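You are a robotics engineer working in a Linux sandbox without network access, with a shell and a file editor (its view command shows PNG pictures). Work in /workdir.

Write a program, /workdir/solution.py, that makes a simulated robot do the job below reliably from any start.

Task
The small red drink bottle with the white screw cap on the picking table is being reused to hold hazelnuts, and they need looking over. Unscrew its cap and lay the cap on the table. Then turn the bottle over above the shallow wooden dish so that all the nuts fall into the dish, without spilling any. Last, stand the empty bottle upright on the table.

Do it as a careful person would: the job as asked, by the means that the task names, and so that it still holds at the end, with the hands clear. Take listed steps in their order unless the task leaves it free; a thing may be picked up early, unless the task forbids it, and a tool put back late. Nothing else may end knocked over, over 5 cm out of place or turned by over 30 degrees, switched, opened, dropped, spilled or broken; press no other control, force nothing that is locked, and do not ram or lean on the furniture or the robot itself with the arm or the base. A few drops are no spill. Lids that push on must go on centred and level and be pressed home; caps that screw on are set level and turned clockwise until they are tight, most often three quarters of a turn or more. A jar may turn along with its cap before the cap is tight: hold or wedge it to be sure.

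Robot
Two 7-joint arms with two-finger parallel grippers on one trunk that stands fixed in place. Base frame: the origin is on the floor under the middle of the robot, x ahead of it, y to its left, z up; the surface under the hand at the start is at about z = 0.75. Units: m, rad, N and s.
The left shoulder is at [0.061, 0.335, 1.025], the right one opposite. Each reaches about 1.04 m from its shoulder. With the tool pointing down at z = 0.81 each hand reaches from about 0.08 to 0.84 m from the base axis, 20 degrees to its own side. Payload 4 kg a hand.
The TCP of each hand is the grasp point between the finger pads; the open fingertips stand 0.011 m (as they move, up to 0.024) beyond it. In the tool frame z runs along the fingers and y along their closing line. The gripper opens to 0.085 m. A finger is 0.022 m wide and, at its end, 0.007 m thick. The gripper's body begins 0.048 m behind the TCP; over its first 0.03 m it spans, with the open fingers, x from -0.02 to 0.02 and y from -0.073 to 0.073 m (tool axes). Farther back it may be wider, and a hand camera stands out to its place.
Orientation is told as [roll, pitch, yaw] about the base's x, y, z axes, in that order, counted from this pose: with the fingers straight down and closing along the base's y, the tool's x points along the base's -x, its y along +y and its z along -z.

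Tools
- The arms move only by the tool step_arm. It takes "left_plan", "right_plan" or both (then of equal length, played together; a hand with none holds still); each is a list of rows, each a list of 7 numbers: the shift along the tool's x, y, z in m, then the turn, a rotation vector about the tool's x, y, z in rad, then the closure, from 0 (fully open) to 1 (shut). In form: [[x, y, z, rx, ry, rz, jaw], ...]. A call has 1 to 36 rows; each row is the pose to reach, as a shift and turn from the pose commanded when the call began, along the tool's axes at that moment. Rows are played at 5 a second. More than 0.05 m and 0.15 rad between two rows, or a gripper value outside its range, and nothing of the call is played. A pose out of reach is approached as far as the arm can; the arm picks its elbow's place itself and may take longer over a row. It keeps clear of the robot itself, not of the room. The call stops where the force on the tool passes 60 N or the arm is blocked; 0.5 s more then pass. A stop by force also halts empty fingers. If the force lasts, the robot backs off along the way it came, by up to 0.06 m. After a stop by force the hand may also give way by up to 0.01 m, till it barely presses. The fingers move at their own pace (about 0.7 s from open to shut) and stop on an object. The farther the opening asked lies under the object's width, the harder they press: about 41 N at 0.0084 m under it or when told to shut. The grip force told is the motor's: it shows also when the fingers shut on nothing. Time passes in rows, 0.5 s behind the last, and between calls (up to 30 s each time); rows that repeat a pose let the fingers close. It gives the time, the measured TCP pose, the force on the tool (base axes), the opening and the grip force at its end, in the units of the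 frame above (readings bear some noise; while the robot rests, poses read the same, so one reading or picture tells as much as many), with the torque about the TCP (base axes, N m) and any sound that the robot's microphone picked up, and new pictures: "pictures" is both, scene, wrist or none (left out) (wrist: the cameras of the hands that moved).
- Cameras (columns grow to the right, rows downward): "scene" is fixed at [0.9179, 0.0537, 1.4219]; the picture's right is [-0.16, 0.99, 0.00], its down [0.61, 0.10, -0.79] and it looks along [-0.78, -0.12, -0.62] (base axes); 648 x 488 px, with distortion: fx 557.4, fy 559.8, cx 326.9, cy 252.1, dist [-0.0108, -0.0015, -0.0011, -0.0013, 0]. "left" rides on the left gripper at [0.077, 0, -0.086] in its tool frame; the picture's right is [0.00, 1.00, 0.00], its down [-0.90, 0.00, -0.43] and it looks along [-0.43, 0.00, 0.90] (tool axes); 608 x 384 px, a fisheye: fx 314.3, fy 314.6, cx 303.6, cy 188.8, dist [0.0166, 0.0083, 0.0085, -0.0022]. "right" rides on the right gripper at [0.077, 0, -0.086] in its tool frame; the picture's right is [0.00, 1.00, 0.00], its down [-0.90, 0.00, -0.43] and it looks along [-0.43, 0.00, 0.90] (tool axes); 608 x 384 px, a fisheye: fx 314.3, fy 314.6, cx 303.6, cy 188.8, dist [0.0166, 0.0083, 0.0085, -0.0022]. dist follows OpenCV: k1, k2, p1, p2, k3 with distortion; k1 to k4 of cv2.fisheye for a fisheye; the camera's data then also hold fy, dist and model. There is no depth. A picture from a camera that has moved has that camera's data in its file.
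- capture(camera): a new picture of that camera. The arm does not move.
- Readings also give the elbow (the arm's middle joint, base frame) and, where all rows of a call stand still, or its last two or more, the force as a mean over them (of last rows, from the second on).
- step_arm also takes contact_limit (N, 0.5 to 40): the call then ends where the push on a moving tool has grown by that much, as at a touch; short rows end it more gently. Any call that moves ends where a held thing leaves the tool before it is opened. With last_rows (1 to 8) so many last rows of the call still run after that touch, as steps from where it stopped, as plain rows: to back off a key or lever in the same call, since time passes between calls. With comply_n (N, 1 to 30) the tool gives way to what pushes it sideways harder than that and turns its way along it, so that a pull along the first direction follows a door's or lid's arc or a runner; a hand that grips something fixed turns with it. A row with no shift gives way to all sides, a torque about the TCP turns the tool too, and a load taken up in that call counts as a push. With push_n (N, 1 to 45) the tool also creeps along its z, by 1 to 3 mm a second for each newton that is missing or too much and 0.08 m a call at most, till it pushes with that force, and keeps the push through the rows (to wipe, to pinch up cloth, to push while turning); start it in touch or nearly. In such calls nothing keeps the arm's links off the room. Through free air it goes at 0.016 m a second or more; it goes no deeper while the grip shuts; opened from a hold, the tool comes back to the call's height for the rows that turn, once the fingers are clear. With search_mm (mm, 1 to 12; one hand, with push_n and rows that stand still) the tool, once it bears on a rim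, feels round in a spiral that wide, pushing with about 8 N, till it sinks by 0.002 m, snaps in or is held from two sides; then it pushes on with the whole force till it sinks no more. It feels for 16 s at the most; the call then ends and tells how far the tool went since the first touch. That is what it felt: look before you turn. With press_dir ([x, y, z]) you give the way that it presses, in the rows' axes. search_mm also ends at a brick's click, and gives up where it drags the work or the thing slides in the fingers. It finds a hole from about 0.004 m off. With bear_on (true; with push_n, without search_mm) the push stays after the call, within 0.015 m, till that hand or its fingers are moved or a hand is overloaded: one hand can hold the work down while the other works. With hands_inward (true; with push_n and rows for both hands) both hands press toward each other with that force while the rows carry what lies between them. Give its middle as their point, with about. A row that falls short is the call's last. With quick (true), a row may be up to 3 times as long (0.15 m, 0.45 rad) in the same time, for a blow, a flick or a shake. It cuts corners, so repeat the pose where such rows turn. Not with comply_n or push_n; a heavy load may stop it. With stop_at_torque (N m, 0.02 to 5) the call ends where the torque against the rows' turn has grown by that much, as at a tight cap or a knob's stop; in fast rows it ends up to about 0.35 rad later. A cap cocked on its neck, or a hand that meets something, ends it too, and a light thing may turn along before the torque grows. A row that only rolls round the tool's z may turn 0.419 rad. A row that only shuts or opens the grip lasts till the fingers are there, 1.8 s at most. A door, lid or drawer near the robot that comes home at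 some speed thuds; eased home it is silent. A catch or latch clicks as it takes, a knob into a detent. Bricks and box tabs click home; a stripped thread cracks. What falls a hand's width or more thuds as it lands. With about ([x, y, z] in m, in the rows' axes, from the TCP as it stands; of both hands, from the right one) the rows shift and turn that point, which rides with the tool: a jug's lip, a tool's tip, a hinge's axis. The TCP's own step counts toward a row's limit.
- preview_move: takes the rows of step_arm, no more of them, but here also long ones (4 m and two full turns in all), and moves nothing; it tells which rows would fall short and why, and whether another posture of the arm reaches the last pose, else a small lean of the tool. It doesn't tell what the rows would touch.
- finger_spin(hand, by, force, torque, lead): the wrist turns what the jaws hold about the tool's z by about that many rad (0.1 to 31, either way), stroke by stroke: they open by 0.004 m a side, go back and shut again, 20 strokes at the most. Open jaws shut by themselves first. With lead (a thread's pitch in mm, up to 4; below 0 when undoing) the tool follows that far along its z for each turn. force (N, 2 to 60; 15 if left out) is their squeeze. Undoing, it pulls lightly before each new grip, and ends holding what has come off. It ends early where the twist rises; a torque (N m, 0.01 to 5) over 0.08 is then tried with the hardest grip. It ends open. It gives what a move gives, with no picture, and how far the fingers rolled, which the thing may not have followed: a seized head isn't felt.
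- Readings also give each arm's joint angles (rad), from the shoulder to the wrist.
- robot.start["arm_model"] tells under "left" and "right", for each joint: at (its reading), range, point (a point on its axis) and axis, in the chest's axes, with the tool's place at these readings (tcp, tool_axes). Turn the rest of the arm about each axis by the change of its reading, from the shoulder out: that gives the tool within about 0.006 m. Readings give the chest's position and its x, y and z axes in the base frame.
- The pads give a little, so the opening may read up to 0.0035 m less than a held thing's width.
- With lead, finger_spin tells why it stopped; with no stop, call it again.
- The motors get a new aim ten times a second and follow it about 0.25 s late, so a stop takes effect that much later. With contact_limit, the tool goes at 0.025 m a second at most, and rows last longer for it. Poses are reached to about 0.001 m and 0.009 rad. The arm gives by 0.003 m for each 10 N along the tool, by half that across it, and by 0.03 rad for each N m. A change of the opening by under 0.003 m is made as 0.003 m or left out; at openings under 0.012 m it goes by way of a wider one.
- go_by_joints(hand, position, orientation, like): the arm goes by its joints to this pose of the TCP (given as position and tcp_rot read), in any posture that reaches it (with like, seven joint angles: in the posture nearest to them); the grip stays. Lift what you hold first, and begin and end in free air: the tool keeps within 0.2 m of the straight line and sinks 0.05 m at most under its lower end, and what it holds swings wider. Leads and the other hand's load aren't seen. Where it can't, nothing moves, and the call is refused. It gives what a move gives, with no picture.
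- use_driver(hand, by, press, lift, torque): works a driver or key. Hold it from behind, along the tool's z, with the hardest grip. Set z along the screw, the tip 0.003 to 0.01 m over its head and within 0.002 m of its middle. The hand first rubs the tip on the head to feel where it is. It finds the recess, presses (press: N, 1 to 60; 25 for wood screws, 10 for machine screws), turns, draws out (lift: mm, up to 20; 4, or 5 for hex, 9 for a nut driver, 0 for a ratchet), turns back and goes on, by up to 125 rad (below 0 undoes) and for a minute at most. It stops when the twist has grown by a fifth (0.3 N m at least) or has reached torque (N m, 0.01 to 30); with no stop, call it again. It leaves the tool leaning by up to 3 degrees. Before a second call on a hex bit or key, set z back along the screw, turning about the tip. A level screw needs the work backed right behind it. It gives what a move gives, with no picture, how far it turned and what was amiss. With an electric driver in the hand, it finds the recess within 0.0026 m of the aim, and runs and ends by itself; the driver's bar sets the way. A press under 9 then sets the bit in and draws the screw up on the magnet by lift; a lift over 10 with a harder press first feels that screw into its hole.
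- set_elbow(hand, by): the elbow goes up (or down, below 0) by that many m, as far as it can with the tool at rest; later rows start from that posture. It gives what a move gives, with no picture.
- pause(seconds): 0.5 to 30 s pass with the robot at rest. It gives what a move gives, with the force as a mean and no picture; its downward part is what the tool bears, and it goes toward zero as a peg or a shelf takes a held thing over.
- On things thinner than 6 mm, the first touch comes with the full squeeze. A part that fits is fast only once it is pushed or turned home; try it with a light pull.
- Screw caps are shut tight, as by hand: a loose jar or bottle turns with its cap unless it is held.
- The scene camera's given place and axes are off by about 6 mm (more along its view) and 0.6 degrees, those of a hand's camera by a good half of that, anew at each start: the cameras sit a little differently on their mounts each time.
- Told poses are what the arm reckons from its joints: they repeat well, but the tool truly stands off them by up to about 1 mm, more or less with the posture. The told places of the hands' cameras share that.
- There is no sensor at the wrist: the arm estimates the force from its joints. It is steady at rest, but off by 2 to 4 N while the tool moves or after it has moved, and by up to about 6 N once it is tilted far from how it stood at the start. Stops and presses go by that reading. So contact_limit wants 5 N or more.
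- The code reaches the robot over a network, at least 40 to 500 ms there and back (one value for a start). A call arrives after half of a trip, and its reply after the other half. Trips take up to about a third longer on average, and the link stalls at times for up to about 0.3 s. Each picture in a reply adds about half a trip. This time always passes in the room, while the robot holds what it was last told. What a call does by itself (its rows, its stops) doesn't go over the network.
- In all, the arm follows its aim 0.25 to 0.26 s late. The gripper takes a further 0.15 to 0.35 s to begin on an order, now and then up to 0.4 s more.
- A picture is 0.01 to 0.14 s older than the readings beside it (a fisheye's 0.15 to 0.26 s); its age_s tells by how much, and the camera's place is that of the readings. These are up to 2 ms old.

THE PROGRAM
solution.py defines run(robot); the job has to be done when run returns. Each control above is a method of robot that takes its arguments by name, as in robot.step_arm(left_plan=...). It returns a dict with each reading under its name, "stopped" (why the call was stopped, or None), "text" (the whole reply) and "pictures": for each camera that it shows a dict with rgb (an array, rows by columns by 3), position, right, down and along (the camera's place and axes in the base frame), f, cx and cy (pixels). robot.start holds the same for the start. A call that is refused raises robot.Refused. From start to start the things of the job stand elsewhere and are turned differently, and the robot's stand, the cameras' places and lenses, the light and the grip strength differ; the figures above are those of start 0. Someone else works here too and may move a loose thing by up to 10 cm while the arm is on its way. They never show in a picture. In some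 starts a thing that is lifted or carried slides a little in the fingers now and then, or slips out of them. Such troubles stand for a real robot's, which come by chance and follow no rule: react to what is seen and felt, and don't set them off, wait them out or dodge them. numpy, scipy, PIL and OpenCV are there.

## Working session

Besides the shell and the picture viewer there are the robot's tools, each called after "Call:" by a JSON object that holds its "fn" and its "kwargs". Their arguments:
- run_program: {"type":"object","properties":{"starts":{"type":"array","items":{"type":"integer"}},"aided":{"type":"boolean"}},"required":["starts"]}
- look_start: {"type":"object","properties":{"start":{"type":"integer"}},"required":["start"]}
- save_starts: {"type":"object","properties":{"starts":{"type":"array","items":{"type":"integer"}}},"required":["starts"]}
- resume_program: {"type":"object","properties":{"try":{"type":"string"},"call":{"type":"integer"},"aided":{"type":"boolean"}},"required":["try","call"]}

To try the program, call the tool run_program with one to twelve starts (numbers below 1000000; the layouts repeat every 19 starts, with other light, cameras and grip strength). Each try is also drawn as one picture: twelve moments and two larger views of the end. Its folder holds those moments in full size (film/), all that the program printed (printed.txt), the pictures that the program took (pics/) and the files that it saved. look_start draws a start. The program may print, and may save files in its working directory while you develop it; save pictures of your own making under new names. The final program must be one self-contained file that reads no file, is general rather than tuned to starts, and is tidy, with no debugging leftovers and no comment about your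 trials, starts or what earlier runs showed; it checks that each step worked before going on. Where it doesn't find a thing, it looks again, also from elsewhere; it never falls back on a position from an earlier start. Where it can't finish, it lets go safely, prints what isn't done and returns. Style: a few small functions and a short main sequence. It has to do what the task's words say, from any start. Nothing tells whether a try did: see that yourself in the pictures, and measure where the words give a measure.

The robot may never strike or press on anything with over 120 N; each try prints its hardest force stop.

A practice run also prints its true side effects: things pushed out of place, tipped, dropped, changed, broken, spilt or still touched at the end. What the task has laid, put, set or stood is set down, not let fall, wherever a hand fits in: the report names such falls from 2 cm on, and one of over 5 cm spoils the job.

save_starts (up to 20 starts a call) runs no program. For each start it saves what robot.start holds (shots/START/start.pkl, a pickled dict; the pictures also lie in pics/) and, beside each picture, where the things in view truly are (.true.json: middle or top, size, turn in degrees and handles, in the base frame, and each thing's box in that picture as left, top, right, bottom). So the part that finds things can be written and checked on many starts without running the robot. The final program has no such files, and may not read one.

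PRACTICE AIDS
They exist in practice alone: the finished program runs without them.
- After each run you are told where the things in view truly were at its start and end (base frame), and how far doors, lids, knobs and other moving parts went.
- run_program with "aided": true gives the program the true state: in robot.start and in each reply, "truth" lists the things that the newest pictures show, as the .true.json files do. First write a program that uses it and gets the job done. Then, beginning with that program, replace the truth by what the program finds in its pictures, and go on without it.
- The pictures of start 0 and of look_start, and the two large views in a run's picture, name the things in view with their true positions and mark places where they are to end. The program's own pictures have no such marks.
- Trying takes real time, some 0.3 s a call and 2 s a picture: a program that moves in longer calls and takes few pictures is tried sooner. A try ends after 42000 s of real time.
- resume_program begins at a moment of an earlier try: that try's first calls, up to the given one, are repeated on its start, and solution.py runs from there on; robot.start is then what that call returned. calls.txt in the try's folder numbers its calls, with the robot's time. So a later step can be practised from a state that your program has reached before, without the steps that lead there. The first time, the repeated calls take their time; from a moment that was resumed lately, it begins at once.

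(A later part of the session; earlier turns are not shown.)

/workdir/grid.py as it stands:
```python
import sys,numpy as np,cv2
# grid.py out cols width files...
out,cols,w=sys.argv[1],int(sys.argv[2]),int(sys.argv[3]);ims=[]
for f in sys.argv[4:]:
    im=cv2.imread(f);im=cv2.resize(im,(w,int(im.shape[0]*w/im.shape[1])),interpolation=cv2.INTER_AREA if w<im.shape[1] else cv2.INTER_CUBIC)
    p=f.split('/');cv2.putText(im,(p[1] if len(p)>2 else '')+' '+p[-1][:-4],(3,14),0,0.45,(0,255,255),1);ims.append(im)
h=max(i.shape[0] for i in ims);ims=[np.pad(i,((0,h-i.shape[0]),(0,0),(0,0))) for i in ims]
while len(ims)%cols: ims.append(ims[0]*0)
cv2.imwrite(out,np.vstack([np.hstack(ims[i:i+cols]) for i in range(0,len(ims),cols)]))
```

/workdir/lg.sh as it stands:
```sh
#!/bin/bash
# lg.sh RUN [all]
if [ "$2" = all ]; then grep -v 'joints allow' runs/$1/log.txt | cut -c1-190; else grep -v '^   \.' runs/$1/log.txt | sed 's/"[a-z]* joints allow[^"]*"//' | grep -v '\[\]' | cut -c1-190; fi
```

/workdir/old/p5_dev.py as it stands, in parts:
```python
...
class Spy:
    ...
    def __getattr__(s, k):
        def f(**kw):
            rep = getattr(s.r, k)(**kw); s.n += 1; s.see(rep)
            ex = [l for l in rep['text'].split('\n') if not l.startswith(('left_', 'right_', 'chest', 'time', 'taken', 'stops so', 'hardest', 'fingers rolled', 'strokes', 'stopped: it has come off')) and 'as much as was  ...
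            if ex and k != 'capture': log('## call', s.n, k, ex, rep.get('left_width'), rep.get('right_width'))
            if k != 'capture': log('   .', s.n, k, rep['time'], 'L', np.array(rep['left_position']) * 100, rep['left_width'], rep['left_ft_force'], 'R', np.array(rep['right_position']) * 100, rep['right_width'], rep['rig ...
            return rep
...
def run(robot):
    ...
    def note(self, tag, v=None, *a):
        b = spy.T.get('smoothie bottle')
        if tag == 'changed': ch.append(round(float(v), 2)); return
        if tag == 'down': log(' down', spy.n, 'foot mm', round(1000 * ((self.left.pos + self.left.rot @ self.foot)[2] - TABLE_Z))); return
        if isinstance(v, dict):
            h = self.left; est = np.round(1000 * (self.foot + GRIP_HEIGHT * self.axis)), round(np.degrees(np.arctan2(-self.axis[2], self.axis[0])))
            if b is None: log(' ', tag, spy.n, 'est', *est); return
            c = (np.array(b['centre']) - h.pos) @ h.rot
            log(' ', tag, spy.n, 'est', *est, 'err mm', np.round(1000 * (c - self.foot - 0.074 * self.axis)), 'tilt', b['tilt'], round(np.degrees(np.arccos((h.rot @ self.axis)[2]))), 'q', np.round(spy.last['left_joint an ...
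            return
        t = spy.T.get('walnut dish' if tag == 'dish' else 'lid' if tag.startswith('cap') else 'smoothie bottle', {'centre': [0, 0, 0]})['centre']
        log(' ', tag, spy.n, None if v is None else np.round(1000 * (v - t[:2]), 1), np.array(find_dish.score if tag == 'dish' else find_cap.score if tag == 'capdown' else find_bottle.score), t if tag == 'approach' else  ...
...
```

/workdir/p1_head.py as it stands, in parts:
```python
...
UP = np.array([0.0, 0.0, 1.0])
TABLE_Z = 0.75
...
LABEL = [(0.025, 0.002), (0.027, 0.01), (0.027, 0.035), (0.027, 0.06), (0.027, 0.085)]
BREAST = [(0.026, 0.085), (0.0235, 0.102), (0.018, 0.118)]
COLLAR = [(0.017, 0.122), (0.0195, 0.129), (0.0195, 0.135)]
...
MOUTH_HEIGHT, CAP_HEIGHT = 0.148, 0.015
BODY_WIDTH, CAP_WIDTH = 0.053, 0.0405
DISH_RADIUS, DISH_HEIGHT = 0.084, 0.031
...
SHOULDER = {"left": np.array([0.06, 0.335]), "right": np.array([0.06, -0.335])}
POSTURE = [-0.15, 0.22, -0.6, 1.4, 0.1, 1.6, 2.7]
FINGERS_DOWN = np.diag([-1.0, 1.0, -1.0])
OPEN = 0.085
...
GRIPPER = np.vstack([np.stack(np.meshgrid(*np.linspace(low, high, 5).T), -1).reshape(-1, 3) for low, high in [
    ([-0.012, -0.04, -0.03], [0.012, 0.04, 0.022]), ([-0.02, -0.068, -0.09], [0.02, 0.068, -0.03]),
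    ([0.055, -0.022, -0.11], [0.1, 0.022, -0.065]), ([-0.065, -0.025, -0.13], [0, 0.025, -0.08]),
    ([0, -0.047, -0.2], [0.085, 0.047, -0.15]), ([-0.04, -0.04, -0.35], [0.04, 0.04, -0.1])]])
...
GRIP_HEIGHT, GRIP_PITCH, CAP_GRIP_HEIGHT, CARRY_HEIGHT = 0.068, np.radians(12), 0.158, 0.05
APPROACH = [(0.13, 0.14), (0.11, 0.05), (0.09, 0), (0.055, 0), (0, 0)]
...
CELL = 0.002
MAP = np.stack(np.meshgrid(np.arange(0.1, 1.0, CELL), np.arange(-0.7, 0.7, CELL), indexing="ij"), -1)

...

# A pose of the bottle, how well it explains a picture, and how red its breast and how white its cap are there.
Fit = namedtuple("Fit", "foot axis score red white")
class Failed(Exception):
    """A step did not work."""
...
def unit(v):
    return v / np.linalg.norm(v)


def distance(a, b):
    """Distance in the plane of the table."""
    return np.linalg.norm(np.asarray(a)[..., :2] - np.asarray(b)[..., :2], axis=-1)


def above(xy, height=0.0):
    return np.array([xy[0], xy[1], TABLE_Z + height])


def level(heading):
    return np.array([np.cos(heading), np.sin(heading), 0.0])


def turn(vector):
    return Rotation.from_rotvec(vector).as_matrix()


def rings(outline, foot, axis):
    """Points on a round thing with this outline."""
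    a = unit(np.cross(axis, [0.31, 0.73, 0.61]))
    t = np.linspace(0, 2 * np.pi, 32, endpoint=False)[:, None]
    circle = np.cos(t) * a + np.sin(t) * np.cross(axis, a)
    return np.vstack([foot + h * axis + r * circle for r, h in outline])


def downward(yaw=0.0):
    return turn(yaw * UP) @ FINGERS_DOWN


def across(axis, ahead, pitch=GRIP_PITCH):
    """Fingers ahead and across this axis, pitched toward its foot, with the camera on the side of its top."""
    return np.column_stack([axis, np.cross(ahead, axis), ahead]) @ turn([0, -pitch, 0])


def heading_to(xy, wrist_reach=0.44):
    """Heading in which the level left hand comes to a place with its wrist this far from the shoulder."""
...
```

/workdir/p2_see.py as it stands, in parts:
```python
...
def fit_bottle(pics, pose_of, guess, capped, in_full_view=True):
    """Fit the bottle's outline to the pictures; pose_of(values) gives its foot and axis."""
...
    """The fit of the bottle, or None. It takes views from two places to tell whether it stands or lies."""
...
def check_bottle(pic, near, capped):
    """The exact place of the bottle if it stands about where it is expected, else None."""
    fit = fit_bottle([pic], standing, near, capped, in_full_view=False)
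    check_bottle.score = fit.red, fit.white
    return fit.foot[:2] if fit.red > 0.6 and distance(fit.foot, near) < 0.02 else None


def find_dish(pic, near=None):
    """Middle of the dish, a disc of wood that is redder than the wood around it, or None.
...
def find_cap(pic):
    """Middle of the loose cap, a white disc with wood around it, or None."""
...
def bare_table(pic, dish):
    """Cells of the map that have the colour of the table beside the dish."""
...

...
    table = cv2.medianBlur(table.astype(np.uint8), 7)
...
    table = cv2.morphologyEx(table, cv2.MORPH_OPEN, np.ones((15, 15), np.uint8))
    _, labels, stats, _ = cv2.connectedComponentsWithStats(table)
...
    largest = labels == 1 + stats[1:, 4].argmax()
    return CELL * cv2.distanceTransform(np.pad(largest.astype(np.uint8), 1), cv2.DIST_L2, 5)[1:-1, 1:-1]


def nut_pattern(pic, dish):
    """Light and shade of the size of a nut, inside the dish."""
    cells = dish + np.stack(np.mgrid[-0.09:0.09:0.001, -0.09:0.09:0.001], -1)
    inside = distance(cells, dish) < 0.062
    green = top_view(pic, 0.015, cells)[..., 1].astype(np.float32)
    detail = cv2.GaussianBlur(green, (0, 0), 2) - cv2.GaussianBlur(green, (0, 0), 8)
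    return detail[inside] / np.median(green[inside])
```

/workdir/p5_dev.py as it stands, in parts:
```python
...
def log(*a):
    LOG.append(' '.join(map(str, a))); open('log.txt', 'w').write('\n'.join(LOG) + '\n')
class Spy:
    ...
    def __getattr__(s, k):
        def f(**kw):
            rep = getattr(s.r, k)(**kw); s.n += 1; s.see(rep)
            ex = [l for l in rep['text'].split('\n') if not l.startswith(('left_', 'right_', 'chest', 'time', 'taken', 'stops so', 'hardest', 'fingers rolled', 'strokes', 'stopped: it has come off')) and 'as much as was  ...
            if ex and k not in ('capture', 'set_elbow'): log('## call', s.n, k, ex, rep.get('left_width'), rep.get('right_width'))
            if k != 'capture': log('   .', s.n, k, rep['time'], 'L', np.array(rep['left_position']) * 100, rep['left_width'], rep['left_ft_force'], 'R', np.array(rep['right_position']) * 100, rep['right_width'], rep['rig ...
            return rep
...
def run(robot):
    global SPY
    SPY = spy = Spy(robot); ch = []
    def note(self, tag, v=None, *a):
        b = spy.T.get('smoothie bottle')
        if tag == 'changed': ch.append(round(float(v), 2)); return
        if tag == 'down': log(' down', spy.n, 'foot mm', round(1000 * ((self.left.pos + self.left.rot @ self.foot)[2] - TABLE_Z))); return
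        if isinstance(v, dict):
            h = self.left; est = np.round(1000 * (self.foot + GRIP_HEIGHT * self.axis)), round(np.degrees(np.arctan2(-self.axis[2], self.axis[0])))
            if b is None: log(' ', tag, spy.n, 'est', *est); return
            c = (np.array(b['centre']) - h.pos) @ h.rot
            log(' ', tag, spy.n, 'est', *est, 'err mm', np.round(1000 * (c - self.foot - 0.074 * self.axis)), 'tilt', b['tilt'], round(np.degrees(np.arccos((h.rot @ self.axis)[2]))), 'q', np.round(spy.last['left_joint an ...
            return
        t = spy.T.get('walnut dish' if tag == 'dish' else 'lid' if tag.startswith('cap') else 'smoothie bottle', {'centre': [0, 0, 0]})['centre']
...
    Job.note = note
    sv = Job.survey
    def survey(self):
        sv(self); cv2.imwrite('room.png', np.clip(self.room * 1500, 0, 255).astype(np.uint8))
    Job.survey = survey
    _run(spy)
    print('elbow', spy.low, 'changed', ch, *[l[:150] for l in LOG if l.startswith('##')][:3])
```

```bash
cd /workdir && sed -i 's/def find_bottle(pics, capped, V=True):/def find_bottle(pics, capped):/; s/, capped, V)/, capped)/g' p2_see.py
cat > p3_move.py <<'E'
# ---------------------------------------------------------------- moving

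class Hand:
    """One arm, moved by poses in the base frame."""

    def __init__(self, robot, name):
        self.robot, self.name, self.side = robot, name, np.sign(SHOULDER[name][1])
        self.jaw, self.gripping = 0.0, False
        self.read(robot.start)

    def read(self, reply):
        """Take over the readings; returns why the call was stopped, or None."""
        self.pos = np.array(reply[self.name + "_position"])
        self.rot = Rotation.from_euler("xyz", reply[self.name + "_tcp_rot"]).as_matrix() @ FINGERS_DOWN
        self.width, self.elbow = reply[self.name + "_width"], reply[self.name + "_elbow"]
        self.height = self.pos[2] - TABLE_Z
        if "left the tool" in (reply["stopped"] or ""):
            self.gripping = False
        return reply["stopped"]

    def play(self, poses, **options):
        for first in range(0, len(poses), 36):
            rows = [[*(pos - self.pos) @ self.rot, *Rotation.from_matrix(self.rot.T @ rot).as_rotvec(), self.jaw]
                    for pos, rot in poses[first:first + 36]]
            stopped = self.read(self.robot.step_arm(**{self.name + "_plan": rows}, **options))
            if stopped:
                return stopped
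        return None

    def poses_through(self, waypoints, step):
        poses = [(self.pos, self.rot)]
        for pos, rot in waypoints:
            start, start_rot = poses[-1]
            angle = Rotation.from_matrix(rot @ start_rot.T).as_rotvec()
            count = int(max(np.linalg.norm(pos - start) / step, np.linalg.norm(angle) / 0.11)) + 1
            poses += [(start + (pos - start) * t, turn(angle * t) @ start_rot) for t in np.arange(1, count + 1) / count]
        return poses[1:]

    def follow(self, waypoints, step=0.025):
        """Go in straight lines through (position, rotation) waypoints and check the arrival."""
        stopped = self.play(self.poses_through(waypoints, step))
        if stopped or np.linalg.norm(waypoints[-1][0] - self.pos) > 0.01:
            raise Failed(f"the {self.name} hand did not arrive ({stopped or 'out of reach'})")

    def move(self, pos, rot=None, step=0.025):
        self.follow([(pos, self.rot if rot is None else rot)], step)

    def feel(self, rise, limit=6):
        """Go slowly up or down; returns whether something stopped the hand on the way."""
        return bool(self.play(self.poses_through([(self.pos + rise * UP, self.rot)], 0.004), contact_limit=limit))

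    def rise(self, height):
        if self.height < height - 0.003:
            self.move(above(self.pos, height))

    def jump(self, pos, rot, like):
        """Go to a pose by the joints, in the posture nearest to the given one."""
        angles = Rotation.from_matrix(rot @ FINGERS_DOWN).as_euler("xyz")
        reply = self.robot.go_by_joints(hand=self.name, position=pos.tolist(), orientation=angles.tolist(), like=like)
        if self.read(reply):
            raise Failed(f"the {self.name} hand did not arrive ({reply['stopped']})")

    def raise_elbow(self):
        """Keep the elbow well off the table while the hand lies level."""
        if self.elbow[2] < TABLE_Z + 0.45:
            self.read(self.robot.set_elbow(hand=self.name, by=TABLE_Z + 0.55 - self.elbow[2]))

    def grip(self, opening=0.0):
        self.jaw, self.gripping = 1 - opening / OPEN, opening == 0
        self.play([(self.pos, self.rot)] * 2)

    def holds(self, width):
        return self.gripping and abs(self.width - width) < 0.006

    def withdraw(self):
        """Open, back out and rise clear of everything on the table."""
        if self.jaw:
            self.grip(OPEN)
        if self.height < 0.1:
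            self.move(self.pos - 0.07 * self.rot[:, 2], step=0.015)
        self.rise(0.25)

    def park(self):
        """Leave the room over the middle of the table to the other hand."""
        self.withdraw()
        self.move(above([0.36, 0.38 * self.side], 0.38), downward(), step=0.035)

    def look(self):
        return self.robot.capture(camera=self.name)["pictures"][self.name]

    def look_at(self, xy, height=0.38, aside=0.0):
        """A picture of this place from above, leaning over where it is far away."""
        aim = xy - [0.06, 0]
        way = aim + [0, aside] - SHOULDER[self.name]
        eye = above(SHOULDER[self.name] + unit(way) * np.clip(np.linalg.norm(way), 0.28, 0.88 - height), height)
        along = unit(above(aim) - eye)
        sideways = unit(np.cross(along, [-1, 0, 0]))
        self.withdraw()
        self.move(eye, np.column_stack([np.cross(sideways, along), sideways, along]), step=0.035)
        return self.look()

    def search(self, find, what, near=None):
        """Look over the table, at each place from two sides, until find(pictures) has a result."""
        places = np.array([(0.45, 0.12), (0.7, 0.1), (0.3, 0.05), (0.45, 0.35), (0.7, 0.35)]) * [1, self.side]
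        for xy in places if near is None else [near, *places]:
            self.views = [self.look_at(xy, aside=aside * self.side) for aside in (-0.08, 0.1)]
            found = find(self.views)
            if found is not None:
                return found
        raise Failed(f"the {what} was not found")


E
cat > p4_job.py <<'E'
# ---------------------------------------------------------------- the job

class Job:
    """The steps of the job. Each can be called again after a trouble and goes on from what it then finds."""

    def __init__(self, robot):
        self.robot = robot
        self.left, self.right = Hand(robot, "left"), Hand(robot, "right")
        self.bottle = self.dish = self.cap = None  # places on the table; the cap has one once it is off
        self.room = self.far_edge = None
        self.foot = self.axis = None  # of the held bottle, in the left tool's frame

    # -- the table and the dish

    def survey(self):
        for hand in (self.left, self.right):
            hand.withdraw()
            hand.jump(above([0.42, 0.22 * hand.side], 0.38), downward(), POSTURE)
        self.right.park()
        self.bottle = self.left.search(lambda pics: find_bottle(pics, True), "bottle").foot[:2]
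        self.left.park()
        self.dish = self.right.search(lambda pics: find_dish(pics[0]), "dish")
        table = np.any([bare_table(pic, self.dish) for pic in self.left.views + self.right.views], axis=0)
        self.room = room_on(table, self.bottle)
        self.far_edge = np.median([MAP[strip > 0, 0, 0].max() for strip in self.room.T if strip.any()])

    def free_spot(self, wish, allowed):
        """The allowed place on the table that is nearest to the wish, keeping off edges and other things."""
        cost = np.where(allowed & (self.room > 0.045), distance(MAP, wish) + 3 * np.maximum(0.09 - self.room, 0), np.inf)
        if np.isinf(cost.min()):
            raise Failed("no free place was found on the table")
        return MAP[np.unravel_index(cost.argmin(), cost.shape)]

    def watch_dish(self):
        """Put the right camera over the dish, following the dish if it has been moved."""
        for _ in range(3):
            dish = find_dish(self.right.look_at(self.dish, 0.3, aside=-0.13), self.dish)
            self.note("dish", dish)
            if dish is None:
                dish = self.right.search(lambda pics: find_dish(pics[0]), "dish", self.dish)
            moved, self.dish = distance(dish, self.dish), dish
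            if moved < 0.02:
                return

    def check_dish(self, pic):
        dish = find_dish(pic, self.dish)
        self.note("dish", dish)
        if dish is None or distance(dish, self.dish) > 0.012:
            raise Failed("the dish is not where it was")

    # -- the bottle

    def heading(self, xy, wish=None):
        """The left hand's heading at this place, with its wrist kept off whatever stands behind the table."""
        spare = np.clip((self.far_edge - 0.09 - xy[0]) / 0.43, -1, 1)
        return max(heading_to(xy) if wish is None else wish, -np.pi / 2 - np.arcsin(spare))

    def note_hold(self, foot, axis):
        self.foot, self.axis = (foot - self.left.pos) @ self.left.rot, axis @ self.left.rot

    def grasp_standing_bottle(self, stages):
        """Come at the bottle in stages, looking after each; stop where it is not as expected."""
        left, rot = self.left, across(UP, level(self.heading(self.bottle)))
        for back, lift in stages:
            left.move(above(self.bottle, GRIP_HEIGHT + lift) - back * rot[:, 2], rot, step=0.035 if lift else 0.015)
            seen = check_bottle(left.look(), self.bottle, self.cap is None)
            self.note("approach", seen)
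            if seen is None:
                return
            self.bottle = seen if back else self.bottle
        left.grip()
        self.note_hold(above(self.bottle), UP)

    def grasp_lying_bottle(self, fit):
        """Take a bottle that has fallen over from above, and turn it upright in the air."""
        left, rot, like = self.left, across(fit.axis, -UP), POSTURE[:6] + [0]
        left.jump(above(self.bottle, 0.2), rot, like)
        fit = fit_bottle([left.look()], lying, [*self.bottle, GRIP_HEIGHT * np.arctan2(*fit.axis[1::-1])], self.cap is None)
        grip = fit.foot + GRIP_HEIGHT * fit.axis
        self.note("lying", grip[:2], fit.red)
        if fit.red < 0.6 or distance(grip, self.bottle) > 0.02:
            return
        left.move(above(grip, 0.08), across(fit.axis, -UP))
        if left.feel(-0.05):
            return
        left.grip()
        self.note_hold(fit.foot, fit.axis)
        if left.holds(BODY_WIDTH):
            left.rise(0.15)
            left.jump(left.pos, across(level(self.heading(left.pos)), -UP), like)
            self.carry(left.pos[:2])

    def take_bottle(self):
        for _ in range(4):
            if self.left.holds(BODY_WIDTH):
                return
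            self.left.withdraw()
            self.right.park()
            fit = self.left.search(lambda pics: find_bottle(pics, self.cap is None), "bottle", self.bottle)
            self.bottle = (fit.foot + GRIP_HEIGHT * fit.axis)[:2]
            self.note("found", self.bottle, fit.axis)
            if fit.axis[2] > 0.5:
                self.grasp_standing_bottle(APPROACH)
            else:
                self.grasp_lying_bottle(fit)
        if not self.left.holds(BODY_WIDTH):
            raise Failed("the bottle could not be taken")

    def upright_pose(self, xy, height, heading=None):
        """Pose with the bottle's foot at this place, as upright as leaves the gripper room over the table."""
        ahead = level(self.heading(xy) if heading is None else heading)
        for lean in np.radians(np.arange(0, 13, 2)):
            rot = across(UP, ahead, np.arctan2(-self.axis[2], self.axis[0]) + lean)
            if ((GRIPPER - self.foot) @ rot[2]).min() > 0.004:
                break
        return above(xy, height) - rot @ self.foot, rot

    def carry(self, xy, heading=None):
        """Take the bottle to this place, upright and just high enough to clear the dish."""
        left = self.left
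        left.rise(CARRY_HEIGHT + np.linalg.norm(self.foot))
        left.raise_elbow()
        left.follow([self.upright_pose(left.pos[:2], CARRY_HEIGHT), self.upright_pose(xy, CARRY_HEIGHT, heading)])

    def set_bottle_down(self, xy):
        left = self.left
        self.bottle = xy
        left.move(*self.upright_pose(xy, 0.025))
        self.note("hold", {})
        if not (left.feel(-0.055) and left.holds(BODY_WIDTH)):
            raise Failed("the bottle was not felt to touch the table")
        self.note("down", {})
        left.grip(OPEN)

    def stand_bottle(self, allowed=True):
        """Stand the held bottle on the nearest allowed place that leaves it and the hand clear of dish and cap."""
        self.watch_dish()
        for along_hand in ([0, 0], [0, 0.09]):
            allowed = allowed & (distance(MAP + along_hand, self.dish) > 0.16)
            allowed = allowed & (self.cap is None or distance(MAP + along_hand, self.cap) > 0.11)
        spot = self.free_spot(self.left.pos, allowed & (MAP[..., 1] > self.dish[1]))
        self.carry(spot)
        self.check_dish(self.right.look())
        self.set_bottle_down(spot)

    # -- the cap

    def hold_bottle_for_right_hand(self):
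        self.take_bottle()
        if distance(self.bottle, SHOULDER["right"]) > 0.62 or self.left.height > GRIP_HEIGHT + 0.01:
            self.stand_bottle(distance(MAP, SHOULDER["right"]) < 0.6)
            self.grasp_standing_bottle(APPROACH[-1:])
            if not self.left.holds(BODY_WIDTH):
                raise Failed("the bottle was not gripped")

    def unscrew(self):
        self.right.withdraw()
        self.hold_bottle_for_right_hand()
        self.watch_dish()
        right, seen = self.right, []
        for yaw in (-np.pi / 2 - 1.5, -np.pi / 2 + 1.5):  # views from opposite sides cancel the camera's offset
            right.follow([(above(self.bottle, 0.23), downward(angle)) for angle in (-np.pi / 2, yaw)], step=0.035)
            seen.append(check_bottle(right.look(), self.bottle, True))
            self.note("cap", seen[-1])
            if seen[-1] is None:
                raise Failed("the cap was not seen")
        self.bottle = np.mean(seen, axis=0)
        self.note_hold(above(self.bottle), UP)
        right.move(above(self.bottle, CAP_GRIP_HEIGHT), step=0.015)
        right.grip()
        if not right.holds(CAP_WIDTH):
            raise Failed("the cap was not gripped")
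        for _ in range(3):
            if right.read(self.robot.finger_spin(hand="right", by=-12, force=40, torque=2, lead=-3)):
                break
        if right.feel(0.025, limit=12) and right.holds(CAP_WIDTH):
            raise Failed("the cap did not come off")
        self.cap = self.bottle

    def fetch_cap(self):
        """Pick up the cap that has slipped out of the fingers, or take it off the bottle again."""
        right = self.right
        right.park()
        self.left.park()
        if fit_bottle([right.look_at(self.bottle, 0.3)], standing, self.bottle, True).white > 0.6:
            self.cap = None
            return self.unscrew()
        self.cap = right.search(lambda pics: find_cap(pics[0]), "cap", self.cap)
        if distance(self.cap, self.bottle) < 0.14:
            self.take_bottle()
            self.stand_bottle(distance(MAP, self.cap) > 0.16)
            self.left.park()
            self.cap = right.search(lambda pics: find_cap(pics[0]), "cap", self.cap)
        right.move(above(self.cap, 0.2), downward())
        seen = find_cap(right.look())
        self.note("capdown", seen)
        if seen is None or distance(seen, self.cap) > 0.02:
            raise Failed("the cap is not where it was")
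        right.grip(0.065)
        right.move(above(seen, 0.055))
        right.feel(-0.05)
        right.move(right.pos + 0.007 * UP)
        right.grip()
        right.rise(0.08)

    def lay_cap(self):
        right, left = self.right, self.left
        if not right.holds(CAP_WIDTH):
            raise Failed("the cap is not in the hand")
        allowed = (abs(distance(MAP, SHOULDER["right"]) - 0.45) < 0.17) & (distance(MAP, self.dish) > 0.17)
        for point in [self.bottle] + [left.pos - back * left.rot[:, 2] for back in (0.1, 0.2, 0.3)]:
            allowed &= distance(MAP, point) > 0.17
        self.cap = self.free_spot(right.pos[:2] - 0.1 if right.height > 0.1 else right.pos, allowed)
        right.move(above(self.cap, right.height), downward())
        dish = find_dish(right.look())
        if dish is not None and distance(dish, self.cap) < 0.14:
            self.dish = dish
            raise Failed("the dish is not where it was")
        right.move(above(self.cap, 0.04))
        if not (right.feel(-0.032) and right.holds(CAP_WIDTH)):
            raise Failed("the cap was not felt to touch the table")
        right.withdraw()

    def remove_cap(self):
        if self.cap is None:
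            self.unscrew()
        elif not self.right.holds(CAP_WIDTH):
            self.fetch_cap()
        self.lay_cap()
        seen = find_cap(self.right.look())
        self.note("capdown", seen)
        if seen is None or distance(seen, self.cap) > 0.03:
            raise Failed("the cap was not seen on the table")

    # -- pouring

    def pouring_heading(self):
        wish = np.interp(self.dish[0], [0.3, 0.5], np.radians([-110, -90]))
        return self.heading(self.dish - [0.06, 0], np.clip(wish, heading_to(self.dish, 0.58), heading_to(self.dish, 0.40)))

    def pouring_pose(self, roll, lift=0.0):
        """Pose with the bottle rolled by so many degrees and its mouth as low over the dish as is safe."""
        pitch = np.interp(roll, [0, 60, 110, 180], [12, 24, 24, 3])
        rot = across(UP, level(self.pouring_heading()), np.radians(pitch)) @ turn([0, 0, -np.radians(roll)])
        pos = above(self.dish - 0.008 * (rot @ self.axis)[:2]) - rot @ (self.foot + MOUTH_HEIGHT * self.axis)
        bottle = rings(LABEL + BREAST + COLLAR + [(0.018, MOUTH_HEIGHT)], self.foot, self.axis)
        points = pos + np.vstack([bottle, GRIPPER]) @ rot.T
        floor = np.interp(distance(points, self.dish), [0.04, 0.075, 0.095, 0.11], [0.02, DISH_HEIGHT, DISH_HEIGHT, 0.012])
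        return pos + ((TABLE_Z + floor - points[:, 2]).max() + 0.01 + lift) * UP, rot

    def waiting_pose(self):
        """The bottle is tilted beside the dish, where the right camera sees them both."""
        pos, rot = self.pouring_pose(55)
        return pos - 0.1 * rot[:, 2] * [1, 1, 0], rot

    def measure_hold(self, pic):
        """How the bottle now lies in the left hand: it can slide and pivot between the pads."""
        left = self.left

        def held(values):
            axis = turn([0, values[2] / GRIP_HEIGHT, 0]) @ self.axis
            foot = self.foot + [values[0], 0, values[1]] + GRIP_HEIGHT * (self.axis - axis)
            return left.pos + left.rot @ foot, left.rot @ axis

        fit = fit_bottle([pic], held, [0, 0, 0], False)
        if fit.red < 0.6:
            left.gripping = left.holds(BODY_WIDTH) and fit.red > 0.2
            raise Failed("the bottle was not seen in the hand")
        self.note_hold(fit.foot, fit.axis)
        self.note("hold", pic, fit.red)

    def inspect(self):
        """Check the bottle's hold and the dish's place; returns the pattern of the nuts in the dish."""
        self.left.move(*self.waiting_pose())
        self.left.raise_elbow()
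        pic = self.right.look()
        self.measure_hold(pic)
        self.check_dish(pic)
        return nut_pattern(pic, self.dish)

    def turn_over(self, lift):
        """Turn the bottle mouth down over the dish, shake it gently and turn it back."""
        left = self.left
        left.follow([self.pouring_pose(roll, lift) for roll in range(55, 98, 6)])
        left.raise_elbow()
        self.check_dish(self.right.look())
        left.follow([self.pouring_pose(roll, lift) for roll in range(100, 181, 4)]
                    + [self.pouring_pose(180, shake) for shake in (0.02, 0.01, 0.025)])
        self.note("over", {})
        left.follow([self.pouring_pose(roll, 0.02) for roll in range(175, 54, -5)])

    def pour(self):
        """Nuts can stick in the neck unseen, so turn the bottle over until a turn adds no more of them."""
        self.take_bottle()
        self.watch_dish()
        self.carry(self.waiting_pose()[0][:2], self.pouring_heading())
        after = self.inspect()
        for _ in range(6):
            self.turn_over(0.012 if abs(after).max() > NUTS_SEEN else 0)
            before, after = after, self.inspect()
            self.note("changed", abs(after - before).max())
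            if abs(after).max() > NUTS_SEEN and abs(after - before).max() < NUT_ADDED:
                return
        raise Failed("the bottle was not seen to be empty")

    # -- the end

    def stand_empty_bottle(self):
        self.take_bottle()
        self.stand_bottle()
        self.left.withdraw()
        seen = check_bottle(self.left.look(), self.bottle, False)
        self.note("final", seen)
        if seen is None:
            raise Failed("the bottle was not seen standing")

    def clear_hands(self):
        """Set down whatever is still held and take both hands away."""
        if self.cap is not None and self.right.holds(CAP_WIDTH):
            self.lay_cap()
        self.right.park()
        if self.left.holds(BODY_WIDTH) and self.left.height > GRIP_HEIGHT + 0.01:
            self.carry(self.bottle)
            self.set_bottle_down(self.bottle)
        self.left.park()

    def note(self, *a):
        pass


def attempt(robot, step):
    """Try a step several times; returns whether it worked."""
    for _ in range(6):
        try:
            step()
            return True
        except (Failed, robot.Refused) as why:
            print("Trouble:", why)
    return False


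def run(robot):
    job = Job(robot)
    steps = [("find the bottle and the dish", job.survey),
             ("unscrew the cap and lay it on the table", job.remove_cap),
             ("pour the nuts into the dish", job.pour),
             ("stand the bottle on the table", job.stand_empty_bottle)]
    while steps and attempt(robot, steps[0][1]):
        steps.pop(0)
    if not attempt(robot, job.clear_hands):
        steps.append(("take the hands clear", None))
    print("Not done: " + "; ".join(what for what, _ in steps) if steps else "Done.")
E
python3 - <<'E'
s=open('/workdir/p1_head.py').read()
s=s.replace('''# A pose of the bottle,''','''# Strength of the nuts' pattern that shows nuts in the dish, and of its change that shows one more.
NUTS_SEEN, NUT_ADDED = 0.23, 0.13

# A pose of the bottle,''')
open('/workdir/p1_head.py','w').write(s)
s=open('/workdir/p2_see.py').read()
a=s.index('def room_on'); b=s.index('def nut_pattern')
s=s[:a]+'''def room_on(table, bottle):
    """For each cell, how far the largest stretch of bare table reaches round it; the bottle's place is free."""
    table = cv2.medianBlur(table.astype(np.uint8), 7)
    closed = cv2.morphologyEx(table, cv2.MORPH_CLOSE, np.ones((55, 55), np.uint8))
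    table = np.where(distance(MAP, bottle) < 0.15, closed, table)
    table = cv2.morphologyEx(table, cv2.MORPH_OPEN, np.ones((15, 15), np.uint8))
    _, labels, stats, _ = cv2.connectedComponentsWithStats(table)
    if len(stats) < 2:
        raise Failed("the table was not seen")
    largest = labels == 1 + stats[1:, 4].argmax()
    return CELL * cv2.distanceTransform(np.pad(largest.astype(np.uint8), 1), cv2.DIST_L2, 5)[1:-1, 1:-1]


'''+s[b:]
open('/workdir/p2_see.py','w').write(s)
s=open('/workdir/p5_dev.py').read()
a=s.index("        t = spy.T.get('walnut dish' if"); b=s.index("    Job.note = note")
s=s[:a]+'''        t = spy.T.get('walnut dish' if tag == 'dish' else 'lid' if tag.startswith('cap') else 'smoothie bottle', {'centre': [0, 0, 0]})['centre']
        f = {'dish': find_dish, 'capdown': find_cap, 'found': find_bottle}.get(tag, check_bottle)
        log(' ', tag, spy.n, None if v is None else np.round(1000 * (v - t[:2]), 1), np.array(getattr(f, 'score', 0)), t if tag in ('approach', 'found', 'lying') else '', *a)
'''+s[b:]
s=s.replace("'q', np.round(spy.last['left_joint angles'], 1))","'q', np.round(spy.last['left_joint angles'], 1), *np.round(a, 2))")
s=s.replace("if ex and k != 'capture'","if ex and k not in ('capture', 'set_elbow')")
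open('/workdir/p5_dev.py','w').write(s)
E
cat p[1-5]_*.py > solution.py; python3 -m pyflakes solution.py 2>&1 | head; python3 -c "import solution"
```

```text
python3.13: No module named pyflakes
```

Call:
{"fn": "run_program", "kwargs": {"starts": [68,71,60], "aided": true}}

```text
start 68: the program ran to its end; ended at 187 s after 78 calls; force stops 0; side effects: none; picture: runs/015_start68/film.png
truly, at the start (base frame, m): smoothie bottle middle [0.526, -0.053, 0.824], turned 84.0 degrees; picking table top [0.4, -0.19, 0.75], turned 90.0 degrees; walnut dish middle [0.323, -0.245, 0.765], turned 86.0 degrees; cafe order carton right flap middle [0.4, -0.488, 0.862], turned to 250.1 degrees (shut 0.0, open 190.0); lid middle [0.526, -0.053, 0.894], turned 84.0 degrees; cafe order carton front flap middle [0.552, -0.68, 0.867], turned to 250.1 degrees (shut 0.0, open 190.0)
truly, at the end (base frame, m): smoothie bottle middle [0.306, -0.087, 0.824], turned 45.0 degrees; picking table top [0.4, -0.19, 0.75], turned 90.0 degrees; walnut dish middle [0.323, -0.245, 0.765], turned 86.0 degrees; cafe order carton right flap middle [0.4, -0.488, 0.862], turned to 250.1 degrees (shut 0.0, open 190.0); cafe order carton rear flap middle [0.249, -0.68, 0.867], turned to 250.1 degrees (shut 0.0, open 190.0); lid middle [0.489, -0.22, 0.757], turned 80.0 degrees; cafe order carton middle [0.4, -0.68, 0.835], turned 90.0 degrees; cafe order carton front flap middle [0.552, -0.68, 0.867], turned to 250.1 degrees (shut 0.0, open 190.0)
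truly, parts that move: cafe order carton right flap turns from 0 (shut) to 190 (open) degrees: 250.1 at the start, 250.1 to 250.1 on the way, 250.1 at the end; cafe order carton front flap turns from 0 (shut) to 190 (open) degrees: 250.1 at the start, 250.1 to 250.1 on the way, 250.1 at the end; cafe order carton rear flap turns from 0 (shut) to 190 (open) degrees: 250.1 at the start, 250.1 to 250.1 on the way, 250.1 at the end; roller conveyor fourteenth roller turns from 0 (shut) to 360 (open) degrees: 0 at the start, 0 to 0 on the way, 0 at the end; roller conveyor thirteenth roller turns from 0 (shut) to 360 (open) degrees: 0 at the start, 0 to 0 on the way, 0 at the end; roller conveyor twelfth roller turns from 0 (shut) to 360 (open) degrees: 0 at the start, 0 to 0 on the way, 0 at the end; roller conveyor eleventh roller turns from 0 (shut) to 360 (open) degrees: 0 at the start, 0 to 0 on the way, 0 at the end; roller conveyor tenth roller turns from 0 (shut) to 360 (open) degrees: 0 at the start, 0 to 0 on the way, 0 at the end
Done.
elbow 0.9578 changed [0.38, 0.06]

start 71: the program ran to its end; ended at 206 s after 90 calls; force stops 0; side effects: none; picture: runs/015_start71/film.png
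truly, at the start (base frame, m): smoothie bottle middle [0.645, 0.096, 0.824], turned 0.0 degrees; picking table top [0.7, -0.14, 0.75], turned 90.0 degrees; walnut dish middle [0.742, -0.065, 0.765], turned 21.0 degrees; lid middle [0.645, 0.096, 0.894], turned 0.0 degrees; cafe order carton right flap middle [0.7, -0.438, 0.862], turned to 250.1 degrees (shut 0.0, open 190.0)
truly, at the end (base frame, m): smoothie bottle middle [0.612, 0.023, 0.824], turned -10.0 degrees; picking table top [0.7, -0.14, 0.75], turned 90.0 degrees; walnut dish middle [0.742, -0.065, 0.765], turned 21.0 degrees; cafe order carton rear flap middle [0.549, -0.63, 0.867], turned to 250.1 degrees (shut 0.0, open 190.0); cafe order carton right flap middle [0.7, -0.438, 0.862], turned to 250.1 degrees (shut 0.0, open 190.0)
truly, parts that move: cafe order carton right flap turns from 0 (shut) to 190 (open) degrees: 250.1 at the start, 250.1 to 250.1 on the way, 250.1 at the end; cafe order carton rear flap turns from 0 (shut) to 190 (open) degrees: 250.1 at the start, 250.1 to 250.1 on the way, 250.1 at the end
Done.
elbow 0.94 changed [0.45, 0.06]

start 60: the program ran to its end; ended at 204 s after 89 calls; force stops 0; side effects: none; picture: runs/015_start60/film.png
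truly, at the start (base frame, m): smoothie bottle middle [0.553, 0.103, 0.824], turned -84.0 degrees; picking table top [0.4, -0.09, 0.75], turned 90.0 degrees; walnut dish middle [0.364, -0.041, 0.765], turned -178.0 degrees; lid middle [0.553, 0.103, 0.894], turned -84.0 degrees; cafe order carton right flap middle [0.4, -0.388, 0.862], turned to 250.1 degrees (shut 0.0, open 190.0)
truly, at the end (base frame, m): smoothie bottle middle [0.307, 0.11, 0.824], turned -127.0 degrees; picking table top [0.4, -0.09, 0.75], turned 90.0 degrees; walnut dish middle [0.364, -0.041, 0.765], turned -178.0 degrees; cafe order carton right flap middle [0.4, -0.388, 0.862], turned to 250.1 degrees (shut 0.0, open 190.0); cafe order carton rear flap middle [0.249, -0.58, 0.867], turned to 250.1 degrees (shut 0.0, open 190.0); cafe order carton middle [0.4, -0.58, 0.835], turned 90.0 degrees; cafe order carton front flap middle [0.552, -0.58, 0.867], turned to 250.1 degrees (shut 0.0, open 190.0); biscuit sleeve middle [0.35, -0.645, 0.78], turned 92.0 degrees; biscuit sleeve middle [0.414, -0.645, 0.78], turned 91.0 degrees
truly, parts that move: cafe order carton right flap turns from 0 (shut) to 190 (open) degrees: 250.1 at the start, 250.1 to 250.1 on the way, 250.1 at the end; cafe order carton rear flap turns from 0 (shut) to 190 (open) degrees: 250.1 at the start, 250.1 to 250.1 on the way, 250.1 at the end; cafe order carton front flap turns from 0 (shut) to 190 (open) degrees: 250.1 at the start, 250.1 to 250.1 on the way, 250.1 at the end; roller conveyor fourteenth roller turns from 0 (shut) to 360 (open) degrees: 0 at the start, 0 to 0 on the way, 0 at the end; roller conveyor thirteenth roller turns from 0 (shut) to 360 (open) degrees: 0 at the start, 0 to 0 on the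 way, 0 at the end; roller conveyor twelfth roller turns from 0 (shut) to 360 (open) degrees: 0 at the start, 0 to 0 on the way, 0 at the end; roller conveyor eleventh roller turns from 0 (shut) to 360 (open) degrees: 0 at the start, 0 to 0 on the way, 0 at the end; roller conveyor tenth roller turns from 0 (shut) to 360 (open) degrees: 0 at the start, 0 to 0 on the way, 0 at the end
Done.
elbow 1.0119 changed [0.34, 0.06]
```

```bash
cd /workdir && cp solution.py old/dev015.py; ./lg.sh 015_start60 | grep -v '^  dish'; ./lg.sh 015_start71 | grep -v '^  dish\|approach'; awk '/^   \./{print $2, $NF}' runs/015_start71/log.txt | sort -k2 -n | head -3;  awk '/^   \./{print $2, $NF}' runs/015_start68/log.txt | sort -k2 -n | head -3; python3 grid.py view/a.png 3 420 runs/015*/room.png
```

```text
  found 17 [0.6 0. ] [4.44 0.9  0.95] [0.553, 0.103, 0.824] [0. 0. 1.]
  approach 19 [ 0.9 -5. ] [0.96 0.97] [0.553, 0.103, 0.824]
  approach 21 [ 1.1 -5. ] [0.94 0.82] [0.553, 0.103, 0.824]
  approach 23 [ 0.6 -2.4] [0.93 0.82] [0.553, 0.103, 0.824]
  approach 25 [ 1.  -4.8] [0.92 0.84] [0.553, 0.103, 0.824]
  approach 27 [ 0.9 -8.7] [0.92 0.87] [0.553, 0.103, 0.824]
  hold 35 est [0. 0. 1.] 12 err mm [-2. -1. -5.] tilt 0 0 q [-0.2  1.1 -0.2  1.8 -1.4  1.2  2.9]
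 down 36 foot mm 0
  approach 39 [ 0.4 -9.3] [0.92 0.86] [0.509, 0.069, 0.824]
  cap 44 [-1.1 -2.1] [0.95 1.  ] 
  cap 46 [-2.4  1.9] [0.96 0.99] 
  capdown 58 [-1.  2.] [0.94 0.65] 
  hold 64 est [-3.  2. -5.] 14 err mm [ 3. -1.  2.] tilt 53 53 q [-0.1  0.9 -0.1  2.2 -1.2  1.1  2.1] 0.97
  over 67 est [-3.  2. -5.] 14 err mm [ 3. -2.  2.] tilt 165 163 q [ 0.   1.1 -0.3  2.  -1.4  1.3 -0.1]
  hold 70 est [-4.  2. -5.] 13 err mm [ 3. -2.  1.] tilt 54 53 q [-0.1  0.9 -0.1  2.2 -1.2  1.1  2.1] 0.97
  over 73 est [-4.  2. -5.] 13 err mm [ 3. -1.  1.] tilt 165 164 q [ 0.   1.1 -0.3  2.  -1.4  1.3 -0.1]
  hold 76 est [-3.  2. -5.] 13 err mm [ 2. -2.  1.] tilt 54 53 q [-0.1  0.9 -0.1  2.2 -1.2  1.1  2.1] 0.97
  hold 82 est [-3.  2. -5.] 13 err mm [ 2. -2.  2.] tilt 1 0 q [-0.3  1.1 -0.3  2.  -0.8  1.2  2.9]
 down 83 foot mm -2
  final 87 [-5.5 -8.3] [0.93 0.  ] 
  found 17 [-1.6  3.1] [4.27 0.92 0.99] [0.645, 0.096, 0.824] [0. 0. 1.]
  hold 35 est [-1.  1.  0.] 12 err mm [ 0. -1.  1.] tilt 0 1 q [-0.6  1.7 -1.2  1.8 -0.2  0.2  2. ]
 down 36 foot mm 0
  cap 44 [-0.9  0.9] [0.94 1.  ] 
  cap 46 [-0.1  3.4] [0.95 1.  ] 
  capdown 58 [0. 1.] [0.95 0.35] 
  hold 65 est [-0.  1. -1.] 12 err mm [ 0. -1.  3.] tilt 53 53 q [-0.   1.  -0.2  1.7 -1.8  0.8  1.8] 0.99
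  over 68 est [-0.  1. -1.] 12 err mm [ 1. -1.  3.] tilt 165 165 q [-0.1  1.3 -0.6  1.3 -1.7  0.8 -0.4]
  hold 71 est [-0.  1. -1.] 12 err mm [ 1. -0.  3.] tilt 53 53 q [-0.   1.  -0.2  1.7 -1.8  0.8  1.8] 0.99
  over 74 est [-0.  1. -1.] 12 err mm [ 2. -1.  3.] tilt 165 165 q [-0.1  1.3 -0.6  1.2 -1.6  0.8 -0.5]
  hold 77 est [-0.  1. -1.] 12 err mm [ 0. -1.  3.] tilt 53 53 q [-0.   1.  -0.3  1.7 -1.8  0.8  1.8] 1.0
  hold 83 est [-0.  1. -1.] 12 err mm [ 0. -0.  3.] tilt 0 0 q [-0.   1.1 -0.1  1.8 -1.9  1.2  3. ]
 down 84 foot mm 0
  final 88 [-1.5 -4.4] [0.96 0.  ] 
28 0.94
29 0.94
26 0.9409
31 0.9578
33 0.9578
35 0.958
```

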